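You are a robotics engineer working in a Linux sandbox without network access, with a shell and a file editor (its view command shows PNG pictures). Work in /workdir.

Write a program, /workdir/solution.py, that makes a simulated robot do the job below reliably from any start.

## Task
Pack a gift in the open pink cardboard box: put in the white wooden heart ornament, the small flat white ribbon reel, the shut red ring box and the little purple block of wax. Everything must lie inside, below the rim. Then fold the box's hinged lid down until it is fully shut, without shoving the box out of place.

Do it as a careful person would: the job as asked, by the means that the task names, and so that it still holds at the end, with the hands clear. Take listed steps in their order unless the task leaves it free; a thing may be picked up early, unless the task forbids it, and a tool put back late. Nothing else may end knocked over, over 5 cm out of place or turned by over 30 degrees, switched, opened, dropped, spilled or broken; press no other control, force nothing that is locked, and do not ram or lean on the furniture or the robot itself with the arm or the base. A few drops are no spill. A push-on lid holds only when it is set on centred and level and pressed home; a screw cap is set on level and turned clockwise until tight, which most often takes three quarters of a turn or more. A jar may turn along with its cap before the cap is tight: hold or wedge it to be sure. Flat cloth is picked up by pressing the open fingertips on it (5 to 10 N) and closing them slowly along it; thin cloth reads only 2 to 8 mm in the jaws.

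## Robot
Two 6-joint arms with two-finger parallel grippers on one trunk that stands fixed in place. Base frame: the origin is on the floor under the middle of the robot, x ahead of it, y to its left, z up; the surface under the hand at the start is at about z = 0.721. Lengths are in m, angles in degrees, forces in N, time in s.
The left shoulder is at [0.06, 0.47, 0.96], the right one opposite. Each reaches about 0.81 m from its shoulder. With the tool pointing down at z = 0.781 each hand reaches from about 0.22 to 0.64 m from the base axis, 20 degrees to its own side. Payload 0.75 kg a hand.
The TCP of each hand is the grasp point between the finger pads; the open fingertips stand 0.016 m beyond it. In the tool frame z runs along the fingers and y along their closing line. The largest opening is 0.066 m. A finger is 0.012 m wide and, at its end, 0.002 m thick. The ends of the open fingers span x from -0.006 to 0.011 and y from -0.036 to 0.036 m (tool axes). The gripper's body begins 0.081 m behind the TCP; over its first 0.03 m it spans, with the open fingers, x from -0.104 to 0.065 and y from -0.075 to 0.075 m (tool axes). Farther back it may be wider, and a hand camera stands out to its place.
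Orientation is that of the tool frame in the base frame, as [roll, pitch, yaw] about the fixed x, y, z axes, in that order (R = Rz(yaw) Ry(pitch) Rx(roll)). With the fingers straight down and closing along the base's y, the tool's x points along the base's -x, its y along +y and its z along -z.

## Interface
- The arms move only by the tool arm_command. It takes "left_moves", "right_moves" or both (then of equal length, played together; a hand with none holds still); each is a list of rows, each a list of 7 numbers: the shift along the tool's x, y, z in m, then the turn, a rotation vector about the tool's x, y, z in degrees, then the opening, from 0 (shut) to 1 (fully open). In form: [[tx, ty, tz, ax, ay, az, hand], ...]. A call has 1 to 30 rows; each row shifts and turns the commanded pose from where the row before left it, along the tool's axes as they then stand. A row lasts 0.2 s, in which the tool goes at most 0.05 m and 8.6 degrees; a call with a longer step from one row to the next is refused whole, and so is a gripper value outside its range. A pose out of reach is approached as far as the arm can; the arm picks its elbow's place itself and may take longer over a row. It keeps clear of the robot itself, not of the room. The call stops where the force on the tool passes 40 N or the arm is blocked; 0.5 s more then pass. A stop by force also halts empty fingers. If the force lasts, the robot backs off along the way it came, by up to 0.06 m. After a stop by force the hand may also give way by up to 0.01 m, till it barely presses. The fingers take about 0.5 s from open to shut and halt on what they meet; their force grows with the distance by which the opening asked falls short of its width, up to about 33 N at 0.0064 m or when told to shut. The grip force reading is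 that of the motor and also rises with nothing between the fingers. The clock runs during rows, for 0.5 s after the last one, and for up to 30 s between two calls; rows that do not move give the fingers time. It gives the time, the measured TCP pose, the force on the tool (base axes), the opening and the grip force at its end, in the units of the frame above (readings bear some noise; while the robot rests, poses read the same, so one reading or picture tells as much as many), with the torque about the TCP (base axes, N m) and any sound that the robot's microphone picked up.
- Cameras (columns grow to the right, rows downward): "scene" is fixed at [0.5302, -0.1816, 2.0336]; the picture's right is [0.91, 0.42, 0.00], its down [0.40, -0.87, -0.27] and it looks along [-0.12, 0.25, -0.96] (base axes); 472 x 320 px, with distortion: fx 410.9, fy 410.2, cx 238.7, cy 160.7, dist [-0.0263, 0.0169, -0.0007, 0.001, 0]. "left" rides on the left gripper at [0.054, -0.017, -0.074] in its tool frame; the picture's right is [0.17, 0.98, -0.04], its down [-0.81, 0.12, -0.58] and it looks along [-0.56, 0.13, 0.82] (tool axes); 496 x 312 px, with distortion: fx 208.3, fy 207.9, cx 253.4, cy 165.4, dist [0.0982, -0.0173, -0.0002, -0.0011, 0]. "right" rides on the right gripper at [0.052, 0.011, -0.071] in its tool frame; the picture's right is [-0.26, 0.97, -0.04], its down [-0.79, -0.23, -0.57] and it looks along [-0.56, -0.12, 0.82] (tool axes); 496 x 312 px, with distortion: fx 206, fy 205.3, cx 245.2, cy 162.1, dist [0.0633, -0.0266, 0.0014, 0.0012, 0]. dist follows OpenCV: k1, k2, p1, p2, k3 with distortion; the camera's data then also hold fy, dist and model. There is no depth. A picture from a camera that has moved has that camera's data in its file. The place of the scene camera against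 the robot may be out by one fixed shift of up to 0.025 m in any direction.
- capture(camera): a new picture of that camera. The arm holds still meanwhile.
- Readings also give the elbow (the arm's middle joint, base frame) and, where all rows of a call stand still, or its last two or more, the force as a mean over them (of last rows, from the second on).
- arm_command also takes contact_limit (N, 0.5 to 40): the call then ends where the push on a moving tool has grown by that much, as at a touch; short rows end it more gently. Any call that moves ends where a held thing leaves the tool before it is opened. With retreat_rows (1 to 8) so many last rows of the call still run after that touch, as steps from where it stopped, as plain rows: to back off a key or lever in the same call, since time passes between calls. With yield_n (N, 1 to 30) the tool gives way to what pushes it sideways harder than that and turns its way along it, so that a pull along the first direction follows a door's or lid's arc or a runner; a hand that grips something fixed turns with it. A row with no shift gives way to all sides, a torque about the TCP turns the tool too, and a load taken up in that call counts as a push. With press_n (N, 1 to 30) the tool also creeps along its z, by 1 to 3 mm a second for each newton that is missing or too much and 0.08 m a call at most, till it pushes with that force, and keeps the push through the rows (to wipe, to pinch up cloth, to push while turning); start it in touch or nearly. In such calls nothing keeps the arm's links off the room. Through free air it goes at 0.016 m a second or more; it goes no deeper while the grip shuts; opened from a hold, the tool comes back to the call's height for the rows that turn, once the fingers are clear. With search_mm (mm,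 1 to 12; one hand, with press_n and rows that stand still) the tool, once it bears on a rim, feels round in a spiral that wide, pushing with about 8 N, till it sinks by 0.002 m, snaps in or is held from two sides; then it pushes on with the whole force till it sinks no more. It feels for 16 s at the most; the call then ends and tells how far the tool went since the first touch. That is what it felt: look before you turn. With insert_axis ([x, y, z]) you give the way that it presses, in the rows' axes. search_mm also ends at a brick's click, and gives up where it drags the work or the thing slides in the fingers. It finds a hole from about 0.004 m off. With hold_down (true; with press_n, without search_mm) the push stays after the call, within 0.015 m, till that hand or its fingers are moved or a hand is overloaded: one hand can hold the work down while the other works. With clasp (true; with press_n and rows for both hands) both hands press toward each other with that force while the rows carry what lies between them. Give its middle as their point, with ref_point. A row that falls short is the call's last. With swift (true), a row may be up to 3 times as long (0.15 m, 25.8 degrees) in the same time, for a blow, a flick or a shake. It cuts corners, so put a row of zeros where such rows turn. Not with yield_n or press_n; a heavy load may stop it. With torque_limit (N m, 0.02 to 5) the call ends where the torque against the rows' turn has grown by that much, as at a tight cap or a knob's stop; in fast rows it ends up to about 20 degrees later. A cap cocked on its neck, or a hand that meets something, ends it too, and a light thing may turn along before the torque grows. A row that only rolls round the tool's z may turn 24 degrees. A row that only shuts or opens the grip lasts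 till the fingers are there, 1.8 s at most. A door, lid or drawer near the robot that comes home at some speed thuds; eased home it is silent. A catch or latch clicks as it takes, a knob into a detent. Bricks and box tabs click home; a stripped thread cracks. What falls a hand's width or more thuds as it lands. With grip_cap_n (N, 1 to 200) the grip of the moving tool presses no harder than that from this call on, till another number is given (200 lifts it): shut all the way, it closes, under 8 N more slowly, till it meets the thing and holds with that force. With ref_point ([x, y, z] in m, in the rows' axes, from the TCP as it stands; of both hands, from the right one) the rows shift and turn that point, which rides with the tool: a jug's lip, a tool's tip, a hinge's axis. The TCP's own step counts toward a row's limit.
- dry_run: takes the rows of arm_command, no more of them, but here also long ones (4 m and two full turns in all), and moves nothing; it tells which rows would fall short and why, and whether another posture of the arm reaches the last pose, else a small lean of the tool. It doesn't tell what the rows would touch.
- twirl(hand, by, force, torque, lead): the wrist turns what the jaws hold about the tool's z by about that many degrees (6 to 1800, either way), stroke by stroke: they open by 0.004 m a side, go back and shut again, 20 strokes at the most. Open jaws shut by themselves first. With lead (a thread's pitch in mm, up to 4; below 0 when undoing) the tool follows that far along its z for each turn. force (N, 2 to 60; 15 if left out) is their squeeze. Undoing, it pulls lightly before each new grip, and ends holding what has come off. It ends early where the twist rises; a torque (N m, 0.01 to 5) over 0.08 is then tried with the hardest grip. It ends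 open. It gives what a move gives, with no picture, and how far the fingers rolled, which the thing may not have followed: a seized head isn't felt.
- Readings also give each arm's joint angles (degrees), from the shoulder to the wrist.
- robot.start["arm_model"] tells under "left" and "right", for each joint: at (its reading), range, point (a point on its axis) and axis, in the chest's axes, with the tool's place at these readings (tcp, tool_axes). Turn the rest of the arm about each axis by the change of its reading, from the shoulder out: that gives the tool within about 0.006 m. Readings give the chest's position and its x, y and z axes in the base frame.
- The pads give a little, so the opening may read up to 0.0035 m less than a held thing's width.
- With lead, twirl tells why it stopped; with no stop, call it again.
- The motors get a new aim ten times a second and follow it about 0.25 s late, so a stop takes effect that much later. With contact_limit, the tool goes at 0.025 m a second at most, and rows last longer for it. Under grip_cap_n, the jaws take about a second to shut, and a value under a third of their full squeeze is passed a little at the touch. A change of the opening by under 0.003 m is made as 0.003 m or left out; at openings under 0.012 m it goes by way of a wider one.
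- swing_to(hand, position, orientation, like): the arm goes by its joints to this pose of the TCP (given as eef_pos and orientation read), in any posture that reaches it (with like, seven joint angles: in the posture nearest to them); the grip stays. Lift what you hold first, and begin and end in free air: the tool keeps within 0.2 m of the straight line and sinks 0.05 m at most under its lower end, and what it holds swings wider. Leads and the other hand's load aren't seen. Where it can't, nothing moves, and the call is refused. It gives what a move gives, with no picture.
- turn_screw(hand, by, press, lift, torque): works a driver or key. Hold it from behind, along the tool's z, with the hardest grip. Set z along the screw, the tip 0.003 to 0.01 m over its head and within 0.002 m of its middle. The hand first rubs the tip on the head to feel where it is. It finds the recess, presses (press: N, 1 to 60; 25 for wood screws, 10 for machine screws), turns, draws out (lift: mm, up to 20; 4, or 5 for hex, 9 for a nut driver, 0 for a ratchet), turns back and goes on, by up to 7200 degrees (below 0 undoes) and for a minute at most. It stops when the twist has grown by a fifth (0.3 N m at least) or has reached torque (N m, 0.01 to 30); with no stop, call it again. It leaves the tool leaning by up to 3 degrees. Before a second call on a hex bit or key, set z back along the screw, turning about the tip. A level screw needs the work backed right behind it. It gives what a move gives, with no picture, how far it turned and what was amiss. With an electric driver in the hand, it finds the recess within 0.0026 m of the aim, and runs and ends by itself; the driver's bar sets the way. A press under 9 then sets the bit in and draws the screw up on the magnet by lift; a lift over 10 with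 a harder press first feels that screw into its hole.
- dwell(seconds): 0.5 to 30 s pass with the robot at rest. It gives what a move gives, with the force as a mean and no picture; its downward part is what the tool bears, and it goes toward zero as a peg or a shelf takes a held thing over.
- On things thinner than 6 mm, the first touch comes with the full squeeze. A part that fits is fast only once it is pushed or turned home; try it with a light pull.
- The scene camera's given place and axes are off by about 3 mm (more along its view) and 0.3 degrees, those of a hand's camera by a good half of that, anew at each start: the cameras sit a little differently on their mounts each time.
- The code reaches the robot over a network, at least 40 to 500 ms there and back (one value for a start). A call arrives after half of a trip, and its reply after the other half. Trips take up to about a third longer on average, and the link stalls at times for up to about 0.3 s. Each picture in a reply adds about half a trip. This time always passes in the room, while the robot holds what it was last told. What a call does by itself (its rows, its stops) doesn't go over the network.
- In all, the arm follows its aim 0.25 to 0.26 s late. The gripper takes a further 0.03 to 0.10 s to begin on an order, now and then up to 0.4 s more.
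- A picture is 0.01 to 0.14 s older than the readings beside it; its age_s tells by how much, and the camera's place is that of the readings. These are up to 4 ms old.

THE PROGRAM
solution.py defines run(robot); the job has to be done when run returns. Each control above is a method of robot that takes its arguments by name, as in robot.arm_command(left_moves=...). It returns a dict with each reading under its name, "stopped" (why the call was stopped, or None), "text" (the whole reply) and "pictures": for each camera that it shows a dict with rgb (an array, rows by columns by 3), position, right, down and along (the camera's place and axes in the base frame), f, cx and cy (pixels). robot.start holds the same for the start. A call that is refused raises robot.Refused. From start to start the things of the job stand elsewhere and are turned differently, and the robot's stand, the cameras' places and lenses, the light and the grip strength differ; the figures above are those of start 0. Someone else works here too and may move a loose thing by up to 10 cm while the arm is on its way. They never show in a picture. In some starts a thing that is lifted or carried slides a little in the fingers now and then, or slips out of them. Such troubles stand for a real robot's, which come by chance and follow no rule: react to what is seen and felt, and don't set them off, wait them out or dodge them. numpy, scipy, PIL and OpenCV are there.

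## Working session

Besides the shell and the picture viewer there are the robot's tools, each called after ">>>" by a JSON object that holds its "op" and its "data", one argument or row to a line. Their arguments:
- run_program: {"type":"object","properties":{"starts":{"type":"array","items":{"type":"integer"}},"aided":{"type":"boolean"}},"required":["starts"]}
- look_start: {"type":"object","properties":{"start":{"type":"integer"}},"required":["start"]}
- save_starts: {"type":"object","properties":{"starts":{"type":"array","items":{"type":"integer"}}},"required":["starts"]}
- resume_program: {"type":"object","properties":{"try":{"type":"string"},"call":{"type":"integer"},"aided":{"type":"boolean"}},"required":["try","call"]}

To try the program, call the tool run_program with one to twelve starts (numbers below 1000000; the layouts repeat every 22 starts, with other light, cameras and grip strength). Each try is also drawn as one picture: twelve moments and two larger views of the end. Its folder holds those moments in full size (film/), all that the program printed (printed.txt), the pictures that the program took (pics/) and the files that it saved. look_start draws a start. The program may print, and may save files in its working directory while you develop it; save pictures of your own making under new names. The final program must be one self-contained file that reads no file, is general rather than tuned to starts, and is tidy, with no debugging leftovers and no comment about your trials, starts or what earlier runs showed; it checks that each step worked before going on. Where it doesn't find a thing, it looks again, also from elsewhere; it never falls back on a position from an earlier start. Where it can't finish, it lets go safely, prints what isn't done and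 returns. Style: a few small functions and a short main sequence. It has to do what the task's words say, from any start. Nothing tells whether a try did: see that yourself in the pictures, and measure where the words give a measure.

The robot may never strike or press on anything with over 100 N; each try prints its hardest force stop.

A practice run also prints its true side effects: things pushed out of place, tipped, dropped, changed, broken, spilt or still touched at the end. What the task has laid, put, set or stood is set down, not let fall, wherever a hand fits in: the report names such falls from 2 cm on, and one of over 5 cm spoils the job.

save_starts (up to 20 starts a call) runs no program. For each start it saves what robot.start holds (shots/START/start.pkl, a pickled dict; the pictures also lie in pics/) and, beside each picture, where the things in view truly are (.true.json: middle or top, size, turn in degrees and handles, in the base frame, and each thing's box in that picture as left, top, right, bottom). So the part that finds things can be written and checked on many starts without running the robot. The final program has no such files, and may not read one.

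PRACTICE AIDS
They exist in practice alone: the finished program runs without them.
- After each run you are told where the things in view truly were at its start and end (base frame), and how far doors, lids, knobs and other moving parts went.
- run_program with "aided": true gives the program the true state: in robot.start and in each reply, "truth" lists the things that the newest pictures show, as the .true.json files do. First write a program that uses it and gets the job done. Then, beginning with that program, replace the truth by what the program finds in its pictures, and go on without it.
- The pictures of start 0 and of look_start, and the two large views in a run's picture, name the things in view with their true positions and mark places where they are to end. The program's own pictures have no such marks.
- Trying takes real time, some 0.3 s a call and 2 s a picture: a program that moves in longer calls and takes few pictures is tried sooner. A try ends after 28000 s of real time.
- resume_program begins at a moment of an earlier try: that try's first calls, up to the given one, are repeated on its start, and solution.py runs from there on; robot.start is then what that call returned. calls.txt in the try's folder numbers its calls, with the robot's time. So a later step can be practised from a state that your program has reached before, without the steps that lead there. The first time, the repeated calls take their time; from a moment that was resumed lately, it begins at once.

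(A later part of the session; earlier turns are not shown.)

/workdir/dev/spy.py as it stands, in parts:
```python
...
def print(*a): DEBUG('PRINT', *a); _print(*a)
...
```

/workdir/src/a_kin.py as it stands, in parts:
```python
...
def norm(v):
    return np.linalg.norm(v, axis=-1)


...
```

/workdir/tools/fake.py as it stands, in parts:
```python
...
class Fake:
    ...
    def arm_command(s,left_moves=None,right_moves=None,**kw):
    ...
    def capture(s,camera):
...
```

```bash
cd /workdir && cat src/d_plan.py src/f_arm.py
```

```text
# ---------------------------------------------------------------- planning

LIMITS = np.array([(-120, -90, 25, -115, 14, -168), (120, 68.5, 165, 115, 121, 168)]) * DEG
SOFTNESS = np.array([5, 1, 7, 12, 5, 5]) * DEG
HOME = {side: np.array([sign * 5, -30, 92, 0, 108, 0]) * DEG for side, sign in (("left", 1), ("right", -1))}
DOWN = np.diag([-1.0, 1.0, -1.0])
PAD = np.array([0.004, 0.0, 0.016])
RISE, LET_GO, POINT, RELAY = 0.125, 0.012, 0.0005, 1.0
TILTS = np.array([0, 10, 20, 30, 40, 48, -10, -20, -30, -40]) * DEG
Stop = namedtuple("Stop", "cost index pose away")
Placing = namedtuple("Placing", "cost side tilt grasp spot pick")
Transfer = namedtuple("Transfer", "cost side lie grasp pick place")


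def opening_for(lie, play=0.022):
    return min(FULL, lie.grip + play)


def hand_spheres(side, opening, load=()):
    """Rows of x, y, z, radius in the tool frame; the fingers and the points of the load come first."""
    finger = ((0.004, 0.001, 0.011, 0.006), (0.004, 0.004, -0.002, 0.009), (0.004, 0.007, -0.018, 0.012),
              (0.004, 0.01, -0.036, 0.017), (-0.008, 0.014, -0.058, 0.017), (0.016, 0.014, -0.058, 0.017))
    camera = -0.015 if side == "left" else 0.015
    rows = [(*point, POINT) for point in load]
    rows += [(x, sign * (opening / 2 + y), z, r) for x, y, z, r in finger for sign in (-1, 1)]
    rows += [(x, y, -0.094, 0.014) for x in (-0.013, 0.013) for y in np.linspace(-0.063, 0.063, 6)]
    rows += [(0.052, camera, -0.074, 0.016), (0.038, camera, -0.09, 0.014), (-0.055, 0, -0.115, 0.025), (-0.085, 0, -0.115, 0.03)]
    return np.array(rows + [(0, 0, z, 0.038) for z in (-0.125, -0.16, -0.2)])


def load_points(lie, grasp):
    """A few points of a held gift's outline and underside, in the tool frame."""
    points = EDGES[lie.name].middle
    _, first = np.unique(np.floor(points / 0.024 + 0.5), axis=0, return_index=True)
    under = apply(np.linalg.inv(lie.frame), 0.018 * grid(range(-2, 3), range(-2, 3), [0]))
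    under = under[np.min([distance(under, (np.eye(4), *np.array(block))) for block in BLOCKS[lie.name]], 0) < 0.004]
    return apply(np.linalg.inv(grasp), np.vstack([points[first], extremes(lie), under]))


def arm_spheres(side, q, spheres):
    T, bend = forward(side, q), elbow(side, q)[..., None, :]
    wrist = (T[..., :3, 3] - HAND * T[..., :3, 2])[..., None, :]
    links = [bend + (wrist - bend) * np.linspace(0, 0.85, 6)[:, None], bend + (SHOULDER[side] - bend) * 0.3]
    return np.concatenate([apply(T, spheres[:, :3])] + links, -2), np.r_[spheres[:, 3], np.full(7, 0.04)]


def touching(gap, scale):
    """A cost that is near 0 with room to spare, 1 at a touch and far more beyond it."""
    return np.exp(-gap / scale) + 20 * (gap < 0.001)


def slack(name, radii):
    """How far the hand's spheres may nudge a packed gift; the points of its load may not."""
    return {"reel": 0.005, "ring box": 0.003, "wax": 0.005}.get(name, 0) * (radii > POINT)


def hazard(world, centres, radii, without=(), wide=False):
    """The cost of how near sets of spheres come to the table, the robot's stand, the known bodies and the clutter.
    A wide berth also keeps out of the box."""
    above, scale = centres[..., 2] - world.table, 0.012 if wide else 0.005
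    gap = np.minimum(above + 0.03 * (radii < 0.0125), distance(centres, STAND))
    for name in set(world.known) - set(without):
        give = slack(name, radii) * (name in world.packed)
        for block in [SOLIDS[name][0][[0, -1]]] if wide and name == "box" else BLOCKS[name]:
            gap = np.minimum(gap, distance(centres, (world.pose(name), *np.array(block))) + give)
    room = world.room[(*cell(centres), np.clip(np.rint(above / CELL).astype(int), 0, LEVELS - 1))]
    return touching((gap - radii).min(-1), scale) + 0.5 * np.exp(-(room - radii).min(-1) / (scale + 0.007))


def strain(q):
    """The cost of postures near the joints' limits."""
    margin = np.minimum(q - LIMITS[0], LIMITS[1] - q) / SOFTNESS
    cost = 0.4 * np.exp(-np.maximum(margin, 0)).sum(-1) + 0.01 * (q[..., 3] ** 2 + q[..., 5] ** 2)
    return np.where(margin.min(-1) > 0, cost, np.inf)


def pose_costs(world, side, poses, spheres, without=(), extra=0.0, wide=False):
    q = inverse(side, poses)
    cost = strain(q) + extra
    cost[cost < 5] += chunked(lambda part: hazard(world, *arm_spheres(side, part, spheres), without, wide), q[cost < 5], 500)
    return cost


def best_stop(world, side, poses, spheres, without, extra, lift=0.0, taken=()):
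    """The safest of many low tool poses, with a straight way up from it that follows a first lift, stays over the table
    and sweeps the points that are taken along into nothing."""
    cost, best = pose_costs(world, side, poses, spheres, without, extra), Stop(np.inf, 0, None, None)
    for part in np.array_split(np.argsort(cost), len(cost) // 60 + 1)[:20]:
        if cost[part[0]] + 0.1 > min(best.cost, 5):
            break
        ways = UP + (-poses[part, :3, 2] - UP)[:, None] * np.array([0, 0.5, 1])[:, None]
        ways *= RISE / ways[..., 2:]
        rises = lift * UP + ways[:, :, None] * np.linspace(0.1, 1, 7)[:, None]
        line = shifted(poses[part, None, None], rises)
        along = pose_costs(world, side, line, spheres, without)
        if len(taken):
            sweep = hazard(world, taken + rises[..., None, :], np.full(len(taken), POINT), without)
            along += np.maximum(sweep - sweep[:, :1], 0)
        overhang = np.exp(-np.maximum(world.inland(line[:, :, -1, :3, 3]), 0) / 0.06)
        total = cost[part, None] + 0.5 * along.max(2) + 0.3 * (along[..., -1] + overhang) + np.array([0, 0.01, 0.02])
        i, way = np.unravel_index(np.argmin(total), total.shape)
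        if total[i, way] < best.cost:
            best = Stop(total[i, way], part[i], poses[part[i]], ways[i, way])
    return best


def grasps(lie, tilt, lean=0.0):
    """Tool poses in a gift's own frame: tilted about the closing line, and leant out of the faces' plane."""
    R, depth = turn(0, lean) @ turn(1, -tilt) @ DOWN, (0.005 - 0.0055 * abs(np.sin(tilt))) / np.cos(tilt)
    return np.linalg.inv(lie.frame) @ np.array(lie.holds) @ frame(R, R @ (depth * UP - PAD))


def tilt_cost(tilt):
    return 0.15 * tilt ** 2


def snag_cost(lie, options):
    """The cost of how near the open fingers come to the gift itself in each of these grasps."""
    points, hulls = apply(options, EDGES["fingers"].middle), [ConvexHull(corners).equations for corners in SOLIDS[lie.name]]
    gap = np.min([(points @ faces[:, :3].T + faces[:, 3]).max(-1) for faces in hulls], (0, 2))
    return touching(gap - 0.002, 0.0008)


def best_pick(world, side, lie, tilt):
    leans = np.array([0, -10, 10, -20, 20] if lie is LIES["heart"][0] else [0]) * DEG
    options = np.concatenate([grasps(lie, tilt, lean) for lean in leans])
    extra = np.repeat(8 * leans ** 2, len(lie.holds)) + tilt_cost(tilt) + snag_cost(lie, options)
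    gift = rigid(world.pose(lie.name))
    stop = best_stop(world, side, gift @ options, hand_spheres(side, opening_for(lie)), [lie.name], extra,
                     taken=load_points(lie, np.linalg.inv(gift)))
    return stop, grasps(lie, tilt)[stop.index % len(lie.holds)]


def sag(lie):
    """How far a gift may slide down in the fingers and still be held."""
    return lie.height - lie.holds[0][2, 3]


def carrying(side, lie, grasp, slid=0.0):
    return hand_spheres(side, opening_for(lie, LET_GO), load_points(lie, shifted(grasp, slid * lie.frame[2, :3])))


def box_spots(world, lie):
    """Poses for a gift in the box, some a little over its floor, with the cost of that."""
    drops = (0,) if lie.height > 1.2 * lie.grip else (0, 0.007, 0.014)
    x, y, yaw, drop = grid(np.linspace(-0.12, 0.12, 21), np.linspace(-0.06, 0.06, 11), np.arange(24) * 15 * DEG, drops).T
    local = frame(turn(2, yaw), np.c_[x, y, CARD + drop]) @ lie.frame
    fits = (np.abs(apply(local, extremes(lie))[..., :2]) < np.array([LENGTH, WIDTH]) / 2 - CARD - 0.007).all((1, 2))
    return rigid(world.pose("box")) @ local[fits], 2000 * drop[fits] ** 2


def placings(world, lie, relay):
    """The cheapest ways to have a gift in either hand and set it in the box, spread over the box's floor."""
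    spots, extra = box_spots(world, lie)
    found = []
    for side in SHOULDER:
        for tilt in TILTS:
            pick, grasp = best_pick(world, side, lie, tilt)
            getting = min(pick.cost, relay + tilt_cost(tilt) + 0.3 * (tilt < 0))
            if getting < 4:
                cost = pose_costs(world, side, spots @ grasp, carrying(side, lie, grasp), [lie.name], extra + getting)
                found += [Placing(cost[i], side, tilt, grasp, spots[i], pick if getting == pick.cost else None)
                          for i in np.argsort(cost)[:400] if cost[i] < 10]
    kinds = {}
    for p in sorted(found, key=lambda p: p.cost):
        heading = np.arctan2(*(p.spot @ p.grasp)[:2, 1]) % np.pi
        kinds.setdefault((*np.rint(p.spot[:2, 3] / 0.012), p.side, int(heading / (np.pi / 6))), p)
    return list(kinds.values())[:300]


def crowding(name, placed, later, placings):
    """For each way to place a gift and each way to place a later one: how much the first is in the way."""
    spheres = {}
    for p in placings:
        spheres.setdefault((p.side, p.tilt), carrying(p.side, later, p.grasp))
    points = np.array([apply(p.spot @ p.grasp, spheres[p.side, p.tilt][:, :3]) for p in placings])
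    radii = spheres[p.side, p.tilt][:, 3] - slack(name, spheres[p.side, p.tilt][:, 3])
    gap = [np.min([distance(points, (p.spot, *np.array(block))) - radii for block in BLOCKS[name]], (0, 2)) for p in placed]
    return touching(np.array(gap), 0.005)


def best_placings(world, lies, relay):
    """How to place the first of these gifts so that there is room for the others, too: one way to a grip, the best first."""
    world, options, chosen, total = copy(world), [], np.zeros((1, 0), int), np.zeros(1)
    for k, lie in enumerate(lies):
        ways = placings(world, lie, 3 * RELAY if lie.name in world.stuck else RELAY if k else relay)
        if not ways:
            break
        options.append(ways)
        world.forget(lie.name)
        cost = total[:, None] + [p.cost for p in ways]
        for j in range(k):
            cost = cost + crowding(lies[j].name, options[j], lie, ways)[chosen[:, j]]
        before, way = np.unravel_index(np.argsort(cost, None)[:8000], cost.shape)
        chosen, total = np.c_[chosen[before], way], cost[before, way]
    grips = {}
    for way in (options[0][i] for i in chosen[:, :1].ravel()):
        grips.setdefault((way.side, way.tilt), way)
    return list(grips.values())


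def table_spots(world, lie):
    """Poses for a gift on free table, with the cost of being near its edge, other things or litter."""
    xy = grid(np.arange(0.2, 0.8, 0.02), np.arange(-0.4, 0.4, 0.02))
    points = np.c_[xy, np.full(len(xy), world.table + 0.01)]
    free = np.min([world.inland(xy), world.room[(*cell(xy), 1)]] +
                  [distance(points, block) for block in world.blocks([lie.name])], 0) - SIZE[lie.name][0] / 2
    keep = (free > 0.012) & ~world.in_box(points)
    spots = frame(turn(2, np.arange(24) * 15 * DEG), points[keep, None] - 0.01 * UP) @ lie.frame
    return spots.reshape(-1, 4, 4), np.repeat((0.5 * np.exp(-free / 0.02) + world.litter[cell(xy)])[keep], 24)


def relay_spots(world, lie, side, tilt):
    """Poses on free table from which this arm could take a gift at this tilt, and what that would cost."""
    spots, extra = table_spots(world, lie)
    options = grasps(lie, tilt)[:None if lie.period else 1]
    spheres = hand_spheres(side, opening_for(lie))
    cost = pose_costs(world, side, spots[:, None] @ options, spheres, [lie.name], snag_cost(lie, options)).min(1)
    return spots, extra + (cost if lie.period else np.repeat(cost.reshape(-1, 24).min(1), 24))


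def transfer(world, lie, way):
    """A move of a gift toward this placing: into the box, or to where the placing arm can take it."""
    if way.pick is not None:
        nudges = RNG.normal(size=(200, 3)) * (0.003, 0.003, 4 * DEG) * (np.arange(200) > 0)[:, None]
        spots = frame(turn(2, nudges[:, 2]) @ way.spot[:3, :3], way.spot[:3, 3] + nudges * (1, 1, 0))
        extra, choices = 15 * norm(nudges[:, :2]), [(way.side, way.pick, way.grasp)]
    else:
        spots, extra = relay_spots(world, lie, way.side, way.tilt)
        choices = [(side, *best_pick(world, side, lie, tilt)) for side in SHOULDER for tilt in TILTS]
    best = None
    for side, pick, grasp in sorted(choices, key=lambda choice: choice[1].cost):
        if len(spots) and pick.cost < (best.cost if best else 10):
            place = best_stop(world, side, spots @ grasp, carrying(side, lie, grasp), [lie.name], extra, sag(lie))
            if pick.cost + place.cost < (best.cost if best else 10):
                best = Transfer(pick.cost + place.cost, side, lie, grasp, pick, place)
    return best


def plan_transfer(world, names, relay):
    """The next move of the first of these gifts, or None if there is no safe one."""
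    lies, plans = [world.handling(name) for name in names], []
    for way in best_placings(world, lies, relay):
        plans += filter(None, [transfer(world, lies[0], way)])
        if plans and plans[-1].cost < 1.5:
            break
    return min(plans, key=lambda plan: plan.cost, default=None)


# ---------------------------------------------------------------- moving

# How far each joint stays off its command after turning down and after turning up, until it has been measured.
LAG = np.array([(0.2, 2.1, 0.8, 0.3, 0.2, 0.25), (-0.2, -0.4, -0.35, -0.3, -0.2, -0.25)]) * DEG
STRAIGHT = 50 * DEG
SQUEEZE = {"heart": 30, "reel": 15, "ring box": 22, "wax": 15}


def leverage(side, q):
    """Factors on the joints' lag: that of the shoulder grows with how far out the hand is."""
    T = forward(side, q)
    out = norm((T[..., :3, 3] - T[..., :3, 2] * HAND / 2 - SHOULDER[side])[..., :2])
    return np.where(np.arange(6) == 1, (out[..., None] + 0.03) / 0.5, 1)


def paced(side, path, pace):
    """Postures along a path, one to a row, easing in and out; at a pace of 1 the rows are nearly as long as is allowed."""
    poses = forward(side, path)
    steps = np.linalg.inv(poses[:-1]) @ poses[1:]
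    effort = np.maximum(norm(steps[:, :3, 3]) / 0.04, Rotation.from_matrix(steps[:, :3, :3]).magnitude() / (7 * DEG))
    effort = np.r_[0, np.cumsum(effort + 1e-9)]
    count = int(effort[-1] / pace) + 3
    speed = np.minimum(np.minimum(np.arange(count) + 1, count - np.arange(count)) / 3, 1)
    marks = np.r_[np.cumsum(speed) / speed.sum(), 1] * effort[-1]
    return np.array([np.interp(marks, effort, joint) for joint in path.T]).T


class Camera:
    """Takes pictures, and balances their colours by the first few, which show much of the table."""

    def __init__(self, robot, world, name):
        self.robot, self.world, self.name, self.whites, self.mount = robot, world, name, [], None
        if name in SHOULDER:
            picture = robot.start["pictures"][name]
            self.mount = np.linalg.inv(read_pose(robot.start, name)) @ camera_pose(picture)
            self.sample = View(picture, white_point(picture["rgb"]), name, self.mount, FULL)

    def view(self, opening=FULL):
        picture = self.robot.capture(camera=self.name)["pictures"][self.name]
        self.whites.append(white_point(picture["rgb"]) if len(self.whites) < 4 else np.median(self.whites[:4], 0))
        view = View(picture, self.whites[-1], self.name, self.mount, opening)
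        view.fitted = view.pose(self.world.x)
        return view


class Arm:
    """Moves an arm to true postures: its commands allow for the joints' offsets and lead them by their lag."""

    def __init__(self, robot, world, side):
        self.robot, self.world, self.side, self.camera = robot, world, side, Camera(robot, world, side)
        self.reply, self.lag, self.opening, self.upset = robot.start, LAG.copy(), FULL, True
        self.held = self.grasp = self.exit = None
        self.aim = forward(side, self.q - LAG.mean(0) * leverage(side, self.q))

    @property
    def q(self):
        return inverse(self.side, read_pose(self.reply, self.side)) + self.world.x[SLOT[self.side]]

    @property
    def pose(self):
        return forward(self.side, self.q)

    @property
    def width(self):
        return self.reply[self.side + "_grip_width"]

    @property
    def spheres(self):
        return carrying(self.side, self.held, self.grasp, sag(self.held)) if self.held else hand_spheres(self.side, self.opening)

    def send(self, aims, **options):
        """Command these tool poses, one to a row."""
        for part in np.split(aims, range(30, len(aims), 30)):
            steps = np.linalg.inv(np.r_[[self.aim], part[:-1]]) @ part
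            turns = Rotation.from_matrix(steps[:, :3, :3]).as_rotvec(degrees=True)
            rows = np.c_[steps[:, :3, 3], turns, np.full(len(part), self.opening / FULL)]
            self.reply = self.robot.arm_command(**{self.side + "_moves": rows.tolist()}, **options)
            self.aim = part[-1]
            if self.reply["stopped"]:
                self.aim, self.upset = read_pose(self.reply, self.side), True
            if self.held and (self.width < 0.008 or "left the tool" in str(self.reply["stopped"])):
                lost, self.held = self.held.name, None
                self.world.misplaced |= {lost}
                raise Trouble(f"the {lost} slipped out of the fingers")
            if self.reply["stopped"]:
                raise Trouble(self.reply["stopped"])

    def follow(self, path, pace=1.0, stalls=6):
        """Go along a dense path of postures, and learn the lag from where the arm comes to rest.
        With the elbow nearly straight the joints' friction alone can read as a stop by force; then go on, more slowly."""
        offset, lever = self.world.x[SLOT[self.side]], leverage(self.side, path)
        commands, last, heading = [inverse(self.side, self.aim)], path[0], np.full(6, -1)
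        lag = path[0] - offset - commands[0]
        for q, factor in zip(path[1:], lever[1:]):
            moved = abs(q - last) > 0.06 * DEG
            heading, last = np.where(moved, q > last, heading), np.where(moved, q, last)
            lag = np.where(moved, self.lag[heading, range(6)] * factor, lag)
            commands.append(q - offset - lag)
        try:
            self.send(forward(self.side, paced(self.side, np.array(commands), pace)))
        except Trouble as trouble:
            if "force" not in str(trouble) or self.q[2] > STRAIGHT or not stalls:
                raise
            return self.follow(np.r_[[self.q], path[np.argmin(norm(path - self.q)):]], min(pace, 0.4), stalls - 1)
        surprise = np.clip((self.q - path[-1]) / np.maximum(lever[-1], 0.7), -0.7 * DEG, 0.7 * DEG) * (heading >= 0)
        self.lag += surprise * np.where(heading == np.arange(2)[:, None], 1, 0.4)

    def line(self, goal, pace=0.4):
        """Go straight to a tool pose."""
        start, t = self.pose, np.linspace(0, 1, 41)[:, None]
        swing = Rotation.from_matrix(start[:3, :3].T @ goal[:3, :3]).as_rotvec()
        R = start[:3, :3] @ Rotation.from_rotvec(t * swing).as_matrix()
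        self.follow(inverse(self.side, frame(R, start[:3, 3] + t * (goal[:3, 3] - start[:3, 3]))), pace)

    def settle(self, goal, within, tries=3):
        """Creep up on a tool pose. Gives how far off the tool stays."""
        for _ in range(tries):
            if norm(self.pose[:3, 3] - goal[:3, 3]) > within:
                self.line(goal, 0.18)
        return norm(self.pose[:3, 3] - goal[:3, 3])

    def lower(self, goal, height):
        """Sink from this height over a tool pose toward it in short steps, until something bears the hand."""
        for rest in np.linspace(height, 0, int(height / 0.012) + 2)[1:]:
            self.line(shifted(goal, rest * UP), 0.25)
            DEBUG("lower", rest * 1e3, (self.pose - goal)[:3, 3] * 1e3, self.reply[self.side + "_force"])
            if self.pose[2, 3] - goal[2, 3] > rest + 0.007:
                return
        self.settle(goal, 0.004, 1)

    def travel(self, goal):
        """Go to a posture by a free route."""
        for _ in range(4):
            path = route(self.world, self.side, self.q, goal, self.spheres, bool(self.held))
            if path is not None:
                return self.follow(path, 0.7 if self.held else 1)
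        raise Trouble(f"no free route for the {self.side} arm")

    def fingers(self, opening, squeeze=15):
        self.opening = opening
        self.send(np.tile(self.aim, (5, 1, 1)), grip_cap_n=squeeze)

    def back_out(self):
        """Leave a tight place by the way that led into it."""
        if self.exit is not None:
            self.line(self.exit)
        self.exit = None

    def rehome(self):
        """Begin the commanded pose and the lag anew, for a stop or an obstacle leaves them in doubt."""
        home, self.upset = forward(self.side, HOME[self.side]), False
        angles = Rotation.from_matrix(home[:3, :3]).as_euler("xyz", degrees=True)
        self.reply = self.robot.swing_to(hand=self.side, position=home[:3, 3].tolist(), orientation=angles.tolist(),
                                         like=self.reply[self.side + "_joint angles"])
        self.aim, self.lag = home, LAG.copy()

    def park(self):
        self.back_out()
        if abs(self.q - HOME[self.side]).max() > 12 * DEG:
            self.travel(HOME[self.side])
        if self.upset:
            self.rehome()
        if self.opening < FULL:
            self.fingers(FULL)

    def look(self):
        """Correct the estimate by a picture from the hand. Gives the view and how well each body in it matched."""
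        view = self.camera.view(self.width)
        for corners in SOLIDS[self.held.name] if self.held else ():
            view.blank(apply(np.linalg.inv(self.grasp @ view.mount), corners + 0.2 * (corners - corners.mean(0))), view.open)
        return view, observe(self.world, view)

    def look_at(self, points, worth, reach, without=()):
        """Look from where the most of the points' worth is in sight. What has been seen is worth less afterwards."""
        self.travel(viewpoint(self.world, self.camera.sample, self.q, points, worth, reach, without))
        view, matches = self.look()
        worth *= 1 - 0.8 * in_sight(self.world, view, view.fitted, points, reach, without)
        return view, matches


class Crew:
    """The arms, the scene camera and what they have found out."""

    def __init__(self, robot):
        self.robot, self.world, self.doubted = robot, World(), np.inf
        self.scene, self.arms = Camera(robot, self.world, "scene"), [Arm(robot, self.world, side) for side in SHOULDER]

    def arm(self, side):
        """This arm, once the other one is out of its way."""
        other, arm = sorted(self.arms, key=lambda arm: arm.side == side)
        other.park()
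        return arm

    def overview(self):
        """The scene camera's view, without what the arms hide."""
        view = self.scene.view()
        for arm in self.arms:
            centres, radii = arm_spheres(arm.side, arm.q, arm.spheres)
            for centre, radius in zip(apply(np.linalg.inv(view.fitted), centres), radii):
                view.blank(cuboid(centre - radius, centre + radius), view.open, 7)
        return view

    def nearest(self, name):
        return self.arm(min(SHOULDER, key=lambda side: norm((SHOULDER[side] - self.world.spot(name))[:2])))
```

```bash
cd /workdir && ls runs | tail -20 && cat runs/032_start334/printed.txt && sed -n 30,60p runs/032_start334/calls.txt | cut -c1-220 && cat dev/spy.py && cat tools/build.sh tools/final.sh
```

```text
fake_start2
fake_start20
fake_start21
fake_start3
fake_start4
fake_start5
fake_start6
fake_start7
fake_start8
fake_start9
fakex_start1
fakex_start14
fakex_start16
fakex_start19
fakex_start3
fakex_start5
fakex_start8
fakey_start13
fakey_start16
fakey_start5
Trouble: the heart slipped out of the fingers
Trouble: the fingers missed the heart
Trouble: the heart slipped out of the fingers
Trouble: the fingers missed the heart
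Trouble: the reel slipped out of the fingers
Trouble: the reel slipped out of the fingers
30 60.7 s capture
31 64.1 s arm_command
32 64.2 s capture
33 100.4 s arm_command
34 106.0 s arm_command
35 106.1 s capture
36 106.4 s capture
37 108.7 s arm_command
38 108.8 s capture
39 109.1 s capture
40 110.8 s arm_command
41 113.0 s arm_command
42 114.5 s arm_command
43 117.9 s arm_command
44 119.7 s arm_command
45 122.9 s arm_command
46 122.9 s capture
47 129.0 s arm_command
48 133.4 s arm_command
49 134.3 s swing_to
50 136.2 s arm_command
51 136.3 s capture
52 140.9 s arm_command
53 141.0 s capture
54 144.2 s arm_command
55 144.3 s capture
56 148.0 s arm_command
57 148.1 s capture
58 153.3 s arm_command
59 153.3 s capture
60 157.6 s arm_command


# ---- development only
import pickle, time, traceback
np.set_printoptions(precision=2, suppress=True, linewidth=220)
NOTES, SPY = [], [None]
def DEBUG(*a):
    NOTES.append(f'[{len(SPY[0].log)-1}] ' + ' '.join(f'{x:.3g}' if isinstance(x, float) else str(x) for x in a))
class Spy:
    def __init__(s, robot):
        if len(robot.start.get('pictures') or ()) < 3: robot.start['pictures'] = {c: robot.capture(camera=c)['pictures'][c] for c in ('scene', 'left', 'right')}
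        s.robot, s.start, s.Refused, s.log, s.seen = robot, robot.start, robot.Refused, [('start', {}, robot.start)], []
    def __getattr__(s, name):
        def call(**kw):
            assert len(s.log) < 520
            r = getattr(s.robot, name)(**kw); s.log.append((name, kw, r))
            extra = [l for l in r.get('text', '').split('\n') if l and not l.startswith(('t:', 'left_', 'right_', 'chest', 'stops so far', 'stopped in')) and 'joints allow' not in l] if name != 'capture' else []
            if extra or r.get('stopped'): DEBUG('ROBOT', r.get('stopped'), extra)
            if name == 'capture': r['pictures'][kw['camera']]['i'] = len(s.log) - 1
            news = []
            for t in r.get('truth', []):
                if t['name'] in ('heart ornament', 'ribbon reel', 'ring box', 'wax melt', 'shoe box', 'shoe box lid'):
                    now = np.array([t['now']] if 'now' in t else [*np.array(t['centre']) * 1e3, t['yaw'], t['tilt']]).round().astype(int)
                    if abs(now - s.truth.get(t['name'], -999)).max() > 1:
                        s.truth[t['name']] = now; news.append(t['name'].replace('shoe box lid', 'lid').replace('shoe ', '')[:4] + ' ' + ' '.join(map(str, now)))
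            if news: DEBUG('TRUE', '; '.join(news))
            return r
        return call
    truth = {}
_init, _observe, _run, _print = View.__init__, observe, run, print
def _init2(s, picture, *a):
    _init(s, picture, *a); s.i = picture.get('i')
View.__init__ = _init2
def print(*a): DEBUG('PRINT', *a); _print(*a)
def observe(world, view):
    state = lambda: {k: pickle.loads(pickle.dumps(v)) for k, v in {**world.__dict__, 'lie': {n: tuple(l) for n, l in world.lie.items()}}.items() if k not in ('room', 'litter')}
    before = state(); m = _observe(world, view)
    if view.i == len(SPY[0].log) - 1:
        SPY[0].seen.append((view.i, before, state(), m, np.packbits(view.open)))
        DEBUG('see', view.camera[0], ' '.join(f'{n[:4]}:{v:.2f}' for n, v in m.items()), f"lid {world.x[1] / DEG:.1f}")
    return m
def run(robot):
    spy = SPY[0] = Spy(robot); t = time.process_time()
    try: _run(spy)
    except Exception: print(traceback.format_exc()[-600:])
    DEBUG('cpu', time.process_time() - t)
    pickle.dump(spy.log, open('log.pkl', 'wb')); pickle.dump(spy.seen, open('seen.pkl', 'wb')); open('notes.txt', 'w').write('\n'.join(NOTES) + '\n')
#!/bin/bash
cd /workdir; cat src/[a-z]_*.py dev/spy.py > solution.py; python3 -c "import solution"; rm -rf __pycache__
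#!/bin/bash
cd /workdir; cat src/[a-z]_*.py | grep -v '^ *DEBUG(' > solution.py; python3 -c "import solution"; rm -rf __pycache__; grep -c DEBUG solution.py; wc -l solution.py
```

```bash
cd /workdir && for d in runs/02[0-9]_* runs/03[12]_*; do n=$(grep -c slipped $d/printed.txt 2>/dev/null); if [ "$n" != "0" ] && [ -n "$n" ]; then echo "$d: $(grep -h -E 'slipped' $d/printed.txt | sed 's/Trouble: the //; s/ slipped out of the fingers//' | tr '\n' ',' | cut -c1-200)"; fi; done; ls runs | wc -l
```

```text
runs/020_start3: heart,
runs/021_start14: heart,
runs/023_start82: heart,reel,
runs/032_start334: heart,heart,reel,reel,
160
```

```bash
cd /workdir && awk '{printf "%s:%s%s ", $1, $2, substr($4,1,1)}' runs/032_start334/calls.txt | fold -w 200 | sed -n 4,16p; ls runs/032_start334; ls runs/032_start334/pics | wc -l
```

```text
a 66:171.3c 67:175.0a 68:175.0c 69:209.2a 70:214.7a 71:214.7c 72:215.1c 73:217.6a 74:217.7c 75:218.0c 76:219.9a 77:221.8a 78:223.4a 79:226.0a 80:227.8a 81:229.3a 82:231.3a 83:233.3a 84:236.4a 85:241.5
a 86:241.6c 87:246.1a 88:246.1c 89:249.4a 90:249.4c 91:253.9a 92:254.0c 93:257.7a 94:257.7c 95:261.5a 96:266.4a 97:266.5c 98:271.5a 99:271.6c 100:277.7a 101:277.8c 102:281.7a 103:281.8c 104:317.6a 105
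:322.6a 106:322.7c 107:323.1c 108:325.8a 109:325.8c 110:326.2c 111:328.2a 112:329.6a 113:331.6a 114:333.0a 115:334.7a 116:337.9a 117:337.9c 118:345.1a 119:349.1a 120:349.9s 121:351.9a 122:352.0c 123:3
56.2a 124:356.3c 125:360.0a 126:360.1c 127:364.4a 128:364.5c 129:367.2a 130:367.2c 131:371.4a 132:376.6a 133:376.7c 134:383.4a 135:383.5c 136:387.9a 137:388.0c 138:395.2a 139:396.3a 140:396.4c 141:431
.4a 142:435.2a 143:435.2c 144:435.5c 145:438.1a 146:438.1c 147:438.4c 148:440.1a 149:441.5a 150:443.1a 151:445.0a 152:446.8a 153:448.8a 154:451.1a 155:453.1a 156:455.9a 157:459.7a 158:459.7c 159:465.2
a 160:465.3c 161:469.2a 162:469.3c 163:472.7a 164:472.7c 165:475.5a 166:475.5c 167:478.9a 168:484.4a 169:484.5c 170:491.4a 171:491.5c 172:496.6a 173:496.6c 174:499.3a 175:499.3c 176:525.2a 177:526.1a 
178:530.9a 179:531.0c 180:531.3c 181:533.8a 182:533.9c 183:534.2c 184:536.4a 185:538.3a 186:539.7a 187:542.3a 188:543.8a 189:546.0a 190:549.0a 191:551.0a 192:555.5a 193:556.4s 194:558.3a 195:558.4c 19
6:563.0a 197:563.1c 198:567.1a 199:567.2c 200:570.0a 201:570.1c 202:576.1a 203:576.2c 204:581.4a 205:585.8a 206:585.9c 207:589.5a 208:589.6c 209:592.7a 210:592.8c 211:599.2a 212:599.2c 213:627.3a 214:
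628.5a 215:633.4a 216:633.4c 217:633.8c 218:636.5a 219:636.6c 220:636.9c 221:638.7a 222:640.1a 223:641.8a 224:643.2a 225:644.6a 226:646.8a 227:650.0a 228:651.7a 229:656.3a 230:657.1s 231:659.1a 232:65
9.2c 233:664.0a 234:664.0c 235:667.7a 236:667.8c 237:671.3a 238:671.3c 239:674.8a 240:674.8c 241:678.9a 242:685.9a 243:686.6a 244:686.7c 245:693.9a 246:696.3a 247:696.4c 248:700.9a 249:701.0c 250:704.
6a 251:704.7c 252:731.2a 253:736.0a 254:736.1c 255:736.4c 256:739.1a 257:739.2c 258:739.5c 259:741.2a 260:743.0a 261:745.0a 262:748.2a 263:748.2c 264:755.4a 265:757.0a 266:757.0c 267:757.4c 268:759.5a
 269:761.1a 270:762.8a 271:765.6a 272:767.0a 273:768.5a 274:770.3a 275:773.5a 276:776.2a 277:776.3c 278:787.4a 279:787.5c 280:787.8c 281:790.4a 282:790.4c 283:790.8c 284:792.7a 285:795.1a 286:797.0a 2
87:798.6a 288:800.6a 289:803.3a 290:803.4c 291:808.4a 292:808.5c 293:808.8c 294:810.9a 295:812.3a 296:814.9a 297:816.5a 298:818.0a 299:819.4a 300:821.2a 301:824.5a 302:826.5a 303:826.5c 304:828.9a 305
calls.txt
film
film.png
pics
printed.txt
solution.py
274
```

```bash
cd /workdir && cat > solution.py <<'E'
import numpy as np
from scipy.spatial.transform import Rotation
def show(robot, r):
    side = min(("left", "right"), key=lambda s: r[s + "_grip_width"])
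    c = robot.capture(camera=side)
    R = Rotation.from_euler("xyz", c[side + "_orientation"], degrees=True).as_matrix()
    print(side, c["t"], c[side + "_grip_width"], c[side + "_grasp_force"], c[side + "_eef_pos"], c[side + "_orientation"])
    for t in c.get("truth", []):
        if t["name"] in ("heart ornament", "ribbon reel") and np.linalg.norm(np.array(t["centre"]) - c[side + "_eef_pos"]) < 0.09:
            print("  ", t["name"], t["centre"], t["yaw"], t["tilt"], (R.T @ (np.array(t["centre"]) - c[side + "_eef_pos"]) * 1e3).round(1))
    return side, R
def run(robot):
    side, R = show(robot, robot.start)
    up = R.T @ [0, 0, 0.01]
    for k in range(3):
        r = robot.arm_command(**{side + "_moves": [[*up, 0, 0, 0, 0]] * 3 + [[0] * 7] * 10})
        print(r["stopped"]); show(robot, r)
    r = robot.dwell(seconds=10); show(robot, r)
    raise SystemError("probe only")
E
```

```text
(no output)
```

>>> {"op": "resume_program", "data": {
  "try": "032_start334",
  "call": 115,
  "aided": true
}}

```text
start 334: the program crashed; ended at 335 s after 1 calls; force stops 0; side effects: wood heart is still touched; picture: runs/033_start334/film.png
truly, at the start (base frame, m): heart ornament middle [0.548, 0.078, 0.757], turned -125.0 degrees; shoe box middle [0.448, 0.37, 0.763], turned -81.0 degrees; ribbon reel middle [0.404, 0.036, 0.723], turned 15.0 degrees; ring box middle [0.338, 0.092, 0.726], turned -55.0 degrees; wax melt middle [0.246, 0.199, 0.723], turned 41.0 degrees; shoe box lid middle [0.631, 0.398, 0.958], turned to 105.0 degrees (shut 0.0, open 105.0)
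truly, at the end (base frame, m): heart ornament middle [0.44, -0.002, 0.734], turned 95.0 degrees; shoe box middle [0.448, 0.37, 0.763], turned -81.0 degrees; ribbon reel middle [0.38, 0.044, 0.723], turned 17.0 degrees; ring box middle [0.338, 0.092, 0.726], turned -55.0 degrees; wax melt middle [0.246, 0.199, 0.723], turned 41.0 degrees; shoe box lid middle [0.631, 0.398, 0.958], turned to 105.0 degrees (shut 0.0, open 105.0); punch ram middle [0.606, -0.106, 0.804], slid to -0.0 (shut 0.0, open 0.016); leather punch press middle [0.635, -0.131, 0.776], turned 49.0 degrees; ring box lid middle [0.338, 0.092, 0.747], turned to -0.0 degrees (shut 0.0, open 105.0); label printer lid middle [0.644, 0.026, 0.785], turned to -0.0 degrees (shut 0.0, open 105.0); label printer middle [0.664, 0.009, 0.747], turned 50.0 degrees; label printer power button middle [0.714, 0.019, 0.737], slid to -0.0 (shut 0.0, open 0.003); label printer print button middle [0.731, 0.005, 0.737], slid to -0.0 (shut 0.0, open 0.003); punch lever middle [0.643, -0.138, 0.913], turned to -0.0 degrees (shut 0.0, open 35.0); coin middle [0.775, 0.045, 0.717], turned -144.0 degrees; counting money box middle [0.724, 0.154, 0.756], turned 80.0 degrees
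truly, parts that move: shoe box lid turns from 0 (shut) to 105 (open) degrees: 105 at the start, 105 to 105 on the way, 105 at the end; ring box lid turns from 0 (shut) to 105 (open) degrees: -0 at the start, -0 to -0 on the way, -0 at the end; punch lever turns from 0 (shut) to 35 (open) degrees: -0 at the start, -0 to -0 on the way, -0 at the end; label printer lid turns from 0 (shut) to 105 (open) degrees: -0 at the start, -0 to -0 on the way, -0 at the end; counting money box lid turns from 0 (shut) to 105 (open) degrees: -0 at the start, -0 to -0 on the way, -0 at the end; bobble remover power slides from 0 (shut) to 14 (open) mm: -0 at the start, -0 to -0 on the way, -0 at the end; punch ram slides from 0 (shut) to 16 (open) mm: -0 at the start, -0 to -0 on the way, -0 at the end; label printer power button slides from 0 (shut) to 3 (open) mm: -0 at the start, -0 to -0 on the way, -0 at the end
Traceback (most recent call last):
  File "solution.py", line 13, in run
    side, R = show(robot, robot.start)
              ~~~~^^^^^^^^^^^^^^^^^^^^
  File "solution.py", line 6, in show
    R = Rotation.from_euler("xyz", c[side + "_orientation"], degrees=True).as_matrix()
                                   ~^^^^^^^^^^^^^^^^^^^^^^^
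KeyError: 'left_orientation'
```

```bash
cd /workdir && cat > solution.py <<'E'
import numpy as np
from scipy.spatial.transform import Rotation
def show(robot, r):
    side = min(("left", "right"), key=lambda s: r[s + "_grip_width"])
    c = robot.capture(camera=side)
    R = Rotation.from_euler("xyz", r[side + "_orientation"], degrees=True).as_matrix()
    print(side, r["t"], r[side + "_grip_width"], r[side + "_grasp_force"], r[side + "_eef_pos"], r[side + "_orientation"])
    for t in c.get("truth", []):
        if t["name"] in ("heart ornament", "ribbon reel") and np.linalg.norm(np.array(t["centre"]) - r[side + "_eef_pos"]) < 0.09:
            print("  ", t["name"], t["centre"], t["yaw"], t["tilt"], (R.T @ (np.array(t["centre"]) - r[side + "_eef_pos"]) * 1e3).round(1))
    return side, R
def run(robot):
    side, R = show(robot, robot.start)
    up = R.T @ [0, 0, 0.01]
    for k in range(3):
        r = robot.arm_command(**{side + "_moves": [[*up, 0, 0, 0, 0]] * 3 + [[0] * 7] * 10})
        print(r["stopped"]); show(robot, r)
    r = robot.dwell(seconds=10); show(robot, r)
E
cp solution.py /tmp/probe.py
```

```text
(no output)
```

>>> {"op": "resume_program", "data": {
  "try": "032_start334",
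  "call": 115,
  "aided": true
}}

```text
start 334: the program ran to its end; ended at 355 s after 9 calls; force stops 0; side effects: wood heart is still touched; picture: runs/034_start334/film.png
truly, at the start (base frame, m): heart ornament middle [0.548, 0.078, 0.757], turned -125.0 degrees; shoe box middle [0.448, 0.37, 0.763], turned -81.0 degrees; ribbon reel middle [0.404, 0.036, 0.723], turned 15.0 degrees; ring box middle [0.338, 0.092, 0.726], turned -55.0 degrees; wax melt middle [0.246, 0.199, 0.723], turned 41.0 degrees; shoe box lid middle [0.631, 0.398, 0.958], turned to 105.0 degrees (shut 0.0, open 105.0)
truly, at the end (base frame, m): heart ornament middle [0.432, 0.004, 0.794], turned 95.0 degrees; shoe box middle [0.448, 0.37, 0.763], turned -81.0 degrees; ribbon reel middle [0.38, 0.044, 0.723], turned 17.0 degrees; ring box middle [0.338, 0.092, 0.726], turned -55.0 degrees; wax melt middle [0.246, 0.199, 0.723], turned 41.0 degrees; shoe box lid middle [0.631, 0.398, 0.958], turned to 105.0 degrees (shut 0.0, open 105.0); punch ram middle [0.606, -0.106, 0.804], slid to -0.0 (shut 0.0, open 0.016); ring box lid middle [0.338, 0.092, 0.747], turned to -0.0 degrees (shut 0.0, open 105.0); leather punch press middle [0.635, -0.131, 0.776], turned 49.0 degrees; label printer lid middle [0.644, 0.026, 0.785], turned to -0.0 degrees (shut 0.0, open 105.0); label roll middle [0.644, 0.027, 0.742], turned 49.0 degrees; label printer middle [0.664, 0.009, 0.747], turned 50.0 degrees; punch lever middle [0.643, -0.138, 0.913], turned to -0.0 degrees (shut 0.0, open 35.0); label printer power button middle [0.714, 0.019, 0.737], slid to -0.0 (shut 0.0, open 0.003); label printer print button middle [0.731, 0.005, 0.737], slid to -0.0 (shut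 0.0, open 0.003); counting money box lid middle [0.724, 0.154, 0.8], turned to -0.0 degrees (shut 0.0, open 105.0)
truly, parts that move: shoe box lid turns from 0 (shut) to 105 (open) degrees: 105 at the start, 105 to 105 on the way, 105 at the end; punch ram slides from 0 (shut) to 16 (open) mm: -0 at the start, -0 to -0 on the way, -0 at the end; ring box lid turns from 0 (shut) to 105 (open) degrees: -0 at the start, -0 to -0 on the way, -0 at the end; label printer lid turns from 0 (shut) to 105 (open) degrees: -0 at the start, -0 to -0 on the way, -0 at the end; label printer power button slides from 0 (shut) to 3 (open) mm: -0 at the start, -0 to -0 on the way, -0 at the end; label printer print button slides from 0 (shut) to 3 (open) mm: -0 at the start, -0 to -0 on the way, -0 at the end; punch lever turns from 0 (shut) to 35 (open) degrees: -0 at the start, -0 to -0 on the way, -0 at the end; counting money box lid turns from 0 (shut) to 105 (open) degrees: -0 at the start, -0 to -0 on the way, -0 at the end
left 334.7 0.0512 24.7 [0.4676, -0.0356, 0.7358] [-178.3, 28.5, 131.1]
   heart ornament [0.44, -0.002, 0.734] 95.0 103 [ 39.1   0.7 -19.2]
None
left 338.0 0.0512 24.2 [0.4629, -0.0293, 0.7385] [-178.4, 26.3, 131.0]
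   heart ornament [0.434, 0.004, 0.738] 95.0 104 [ 39.7  -0.5 -19.1]
None
left 341.3 0.0512 24.1 [0.4619, -0.0304, 0.7658] [-178.4, 26.0, 131.1]
   heart ornament [0.433, 0.003, 0.765] 95.0 104 [ 40.   -0.3 -18.6]
None
left 344.5 0.0512 23.9 [0.4612, -0.0297, 0.7944] [-178.4, 25.8, 131.0]
   heart ornament [0.433, 0.004, 0.794] 95.0 104 [ 39.7   0.3 -18.8]
left 355.2 0.051 23.9 [0.4612, -0.0297, 0.7945] [-178.4, 25.8, 131.0]
   heart ornament [0.432, 0.004, 0.794] 95.0 104 [ 40.4  -0.5 -19. ]
```

```bash
cd /workdir && ls runs/032_start334/pics | sed -n 55,80p | tr '\n' ' '; cat tools/pics.py | head -40; cat > solution.py <<'E'
import numpy as np
from scipy.spatial.transform import Rotation
def show(robot, r, side):
    c = robot.capture(camera=side)
    R = Rotation.from_euler("xyz", r[side + "_orientation"], degrees=True).as_matrix()
    print(side, r["t"], r[side + "_grip_width"], r[side + "_grasp_force"], r[side + "_eef_pos"], r[side + "_orientation"])
    for t in c.get("truth", []):
        if t["name"] in ("heart ornament", "ribbon reel") and np.linalg.norm(np.array(t["centre"]) - r[side + "_eef_pos"]) < 0.09:
            print("  ", t["name"], t["centre"], t["yaw"], t["tilt"], (R.T @ (np.array(t["centre"]) - r[side + "_eef_pos"]) * 1e3).round(1))
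def run(robot):
    side = min(("left", "right"), key=lambda s: robot.start[s + "_eef_pos"][2])
    show(robot, robot.start, side)
    for o in (0.9, 0.8, 0.7, 0.6, 0.4):
        r = robot.arm_command(**{side + "_moves": [[0, 0, 0, 0, 0, 0, o]] * 3}, grip_cap_n=30)
        show(robot, r, side)
E
```

```text
080_right.json 080_right.png 083_right.json 083_right.png 085_right.json 085_right.png 089_scene.json 089_scene.png 090_left.json 090_left.png 092_scene.json 092_scene.png 093_left.json 093_left.png 106_scene.json 106_scene.png 108_left.json 108_left.png 110_left.json 110_left.png 112_left.json 112_left.png 115_left.json 115_left.png 118_right.json 118_right.png # python3 tools/pics.py RUN idx... : the program's own pictures; scene pictures are cropped round the work
import cv2,glob,sys,json,numpy as np
sys.path.insert(0,'/workdir/tools');from common import layout,proj
run=sys.argv[1];th=layout(int(run.split('start')[1]));ims=[]
for i in map(int,sys.argv[2:]):
    p=glob.glob(f'/workdir/runs/{run}/pics/{i:03d}_*.png')[0];im=cv2.imread(p)
    if 'scene' in p: im=cv2.getRectSubPix(im,(280,180),tuple(map(float,proj(json.load(open(p[:-4]+'.json')),(np.array(th['shoe box']['centre'])+th['heart ornament']['centre'])/2))))
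    im=cv2.resize(im,(350,225),interpolation=cv2.INTER_AREA);cv2.putText(im,str(i),(3,16),0,.6,(0,255,255),2);ims.append(im)
ims+=[ims[0]*0]*(-len(ims)%4)
cv2.imwrite('/workdir/view/a.png',np.vstack([np.hstack(ims[k:k+4]) for k in range(0,len(ims),4)]))
```

>>> {"op": "resume_program", "data": {
  "try": "032_start334",
  "call": 81,
  "aided": true
}}

```text
start 334: the program ran to its end; ended at 236 s after 11 calls; force stops 0; side effects: none; picture: runs/035_start334/film.png
truly, at the start (base frame, m): heart ornament middle [0.548, 0.078, 0.757], turned -125.0 degrees; shoe box middle [0.448, 0.37, 0.763], turned -81.0 degrees; ribbon reel middle [0.404, 0.036, 0.723], turned 15.0 degrees; ring box middle [0.338, 0.092, 0.726], turned -55.0 degrees; wax melt middle [0.246, 0.199, 0.723], turned 41.0 degrees; shoe box lid middle [0.631, 0.398, 0.958], turned to 105.0 degrees (shut 0.0, open 105.0)
truly, at the end (base frame, m): heart ornament middle [0.45, 0.009, 0.734], turned 104.0 degrees; shoe box middle [0.448, 0.37, 0.763], turned -81.0 degrees; ribbon reel middle [0.4, 0.035, 0.723], turned 13.0 degrees; ring box middle [0.338, 0.092, 0.726], turned -55.0 degrees; shoe box lid middle [0.631, 0.398, 0.958], turned to 105.0 degrees (shut 0.0, open 105.0); ring box lid middle [0.338, 0.092, 0.747], turned to -0.0 degrees (shut 0.0, open 105.0); label printer lid middle [0.644, 0.026, 0.785], turned to -0.0 degrees (shut 0.0, open 105.0); label printer middle [0.664, 0.009, 0.747], turned 50.0 degrees; punch ram middle [0.606, -0.106, 0.804], slid to -0.0 (shut 0.0, open 0.016); leather punch press middle [0.635, -0.131, 0.776], turned 49.0 degrees; label printer power button middle [0.714, 0.019, 0.737], slid to -0.0 (shut 0.0, open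 0.003); label printer print button middle [0.731, 0.005, 0.737], slid to -0.0 (shut 0.0, open 0.003); counting money box middle [0.724, 0.154, 0.756], turned 80.0 degrees; counting money box lid middle [0.724, 0.154, 0.8], turned to -0.0 degrees (shut 0.0, open 105.0); coin middle [0.775, 0.045, 0.717], turned -144.0 degrees; punch lever middle [0.643, -0.138, 0.913], turned to -0.0 degrees (shut 0.0, open 35.0)
truly, parts that move: shoe box lid turns from 0 (shut) to 105 (open) degrees: 105 at the start, 105 to 105 on the way, 105 at the end; ring box lid turns from 0 (shut) to 105 (open) degrees: -0 at the start, -0 to -0 on the way, -0 at the end; punch lever turns from 0 (shut) to 35 (open) degrees: -0 at the start, -0 to -0 on the way, -0 at the end; label printer lid turns from 0 (shut) to 105 (open) degrees: -0 at the start, -0 to -0 on the way, -0 at the end; counting money box lid turns from 0 (shut) to 105 (open) degrees: -0 at the start, -0 to -0 on the way, -0 at the end; bobble remover power slides from 0 (shut) to 14 (open) mm: -0 at the start, -0 to -0 on the way, -0 at the end; punch ram slides from 0 (shut) to 16 (open) mm: -0 at the start, -0 to -0 on the way, -0 at the end; label printer power button slides from 0 (shut) to 3 (open) mm: -0 at the start, -0 to -0 on the way, -0 at the end
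left 229.3 0.0655 0.1 [0.4669, 0.0629, 0.737] [-178.3, 8.8, 81.5]
   heart ornament [0.462, 0.027, 0.733] 114.0 101 [-35.2   0.7   9.5]
   ribbon reel [0.402, 0.036, 0.723] 15.0 0 [-33.6 -59.6  21.2]
left 230.6 0.0595 0.0 [0.4673, 0.0624, 0.7378] [-178.3, 8.8, 81.5]
   heart ornament [0.459, 0.026, 0.733] 116.0 101 [-36.1  -2.5  10.5]
   ribbon reel [0.401, 0.035, 0.723] 15.0 0 [-34.2 -60.9  22.1]
left 232.1 0.0525 0.3 [0.4673, 0.0624, 0.7378] [-178.3, 8.8, 81.5]
   heart ornament [0.458, 0.022, 0.733] 112.0 101 [-40.1  -2.9  11.2]
   ribbon reel [0.401, 0.035, 0.723] 14.0 0 [-34.2 -60.9  22.1]
left 233.5 0.0465 0.0 [0.4673, 0.0624, 0.7378] [-178.2, 8.8, 81.5]
   heart ornament [0.45, 0.009, 0.734] 104.0 100 [-54.1  -8.8  12.5]
   ribbon reel [0.4, 0.035, 0.723] 13.0 0 [-34.3 -61.8  22.2]
left 234.8 0.0395 0.1 [0.4673, 0.0624, 0.7378] [-178.2, 8.9, 81.5]
   heart ornament [0.45, 0.009, 0.734] 104.0 100 [-54.1  -8.8  12.6]
   ribbon reel [0.4, 0.035, 0.723] 13.0 0 [-34.3 -61.8  22.3]
left 236.4 0.0265 0.1 [0.4673, 0.0624, 0.7378] [-178.2, 8.9, 81.5]
   heart ornament [0.45, 0.009, 0.734] 104.0 100 [-54.1  -8.8  12.6]
   ribbon reel [0.4, 0.035, 0.723] 13.0 0 [-34.3 -61.8  22.3]
```

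```bash
cd /workdir && cp /tmp/final_v2.py solution.py; ls runs/035_start334/pics | head -30 | tr '\n' ' '; python3 - <<'E'
import cv2, glob, numpy as np
f = sorted(glob.glob('runs/035_start334/pics/*_left.png'))
a = [cv2.imread('runs/032_start334/pics/093_left.png')] + [cv2.imread(p) for p in (f[-6], f[-4], f[-3])]
cv2.imwrite('view/a.png', np.vstack([np.hstack(a[:2]), np.hstack(a[2:])]))
E
```

```text
104_left.json 104_left.png 106_left.json 106_left.png 108_left.json 108_left.png 111_left.json 111_left.png 113_left.json 113_left.png 115_left.json 115_left.png 
```

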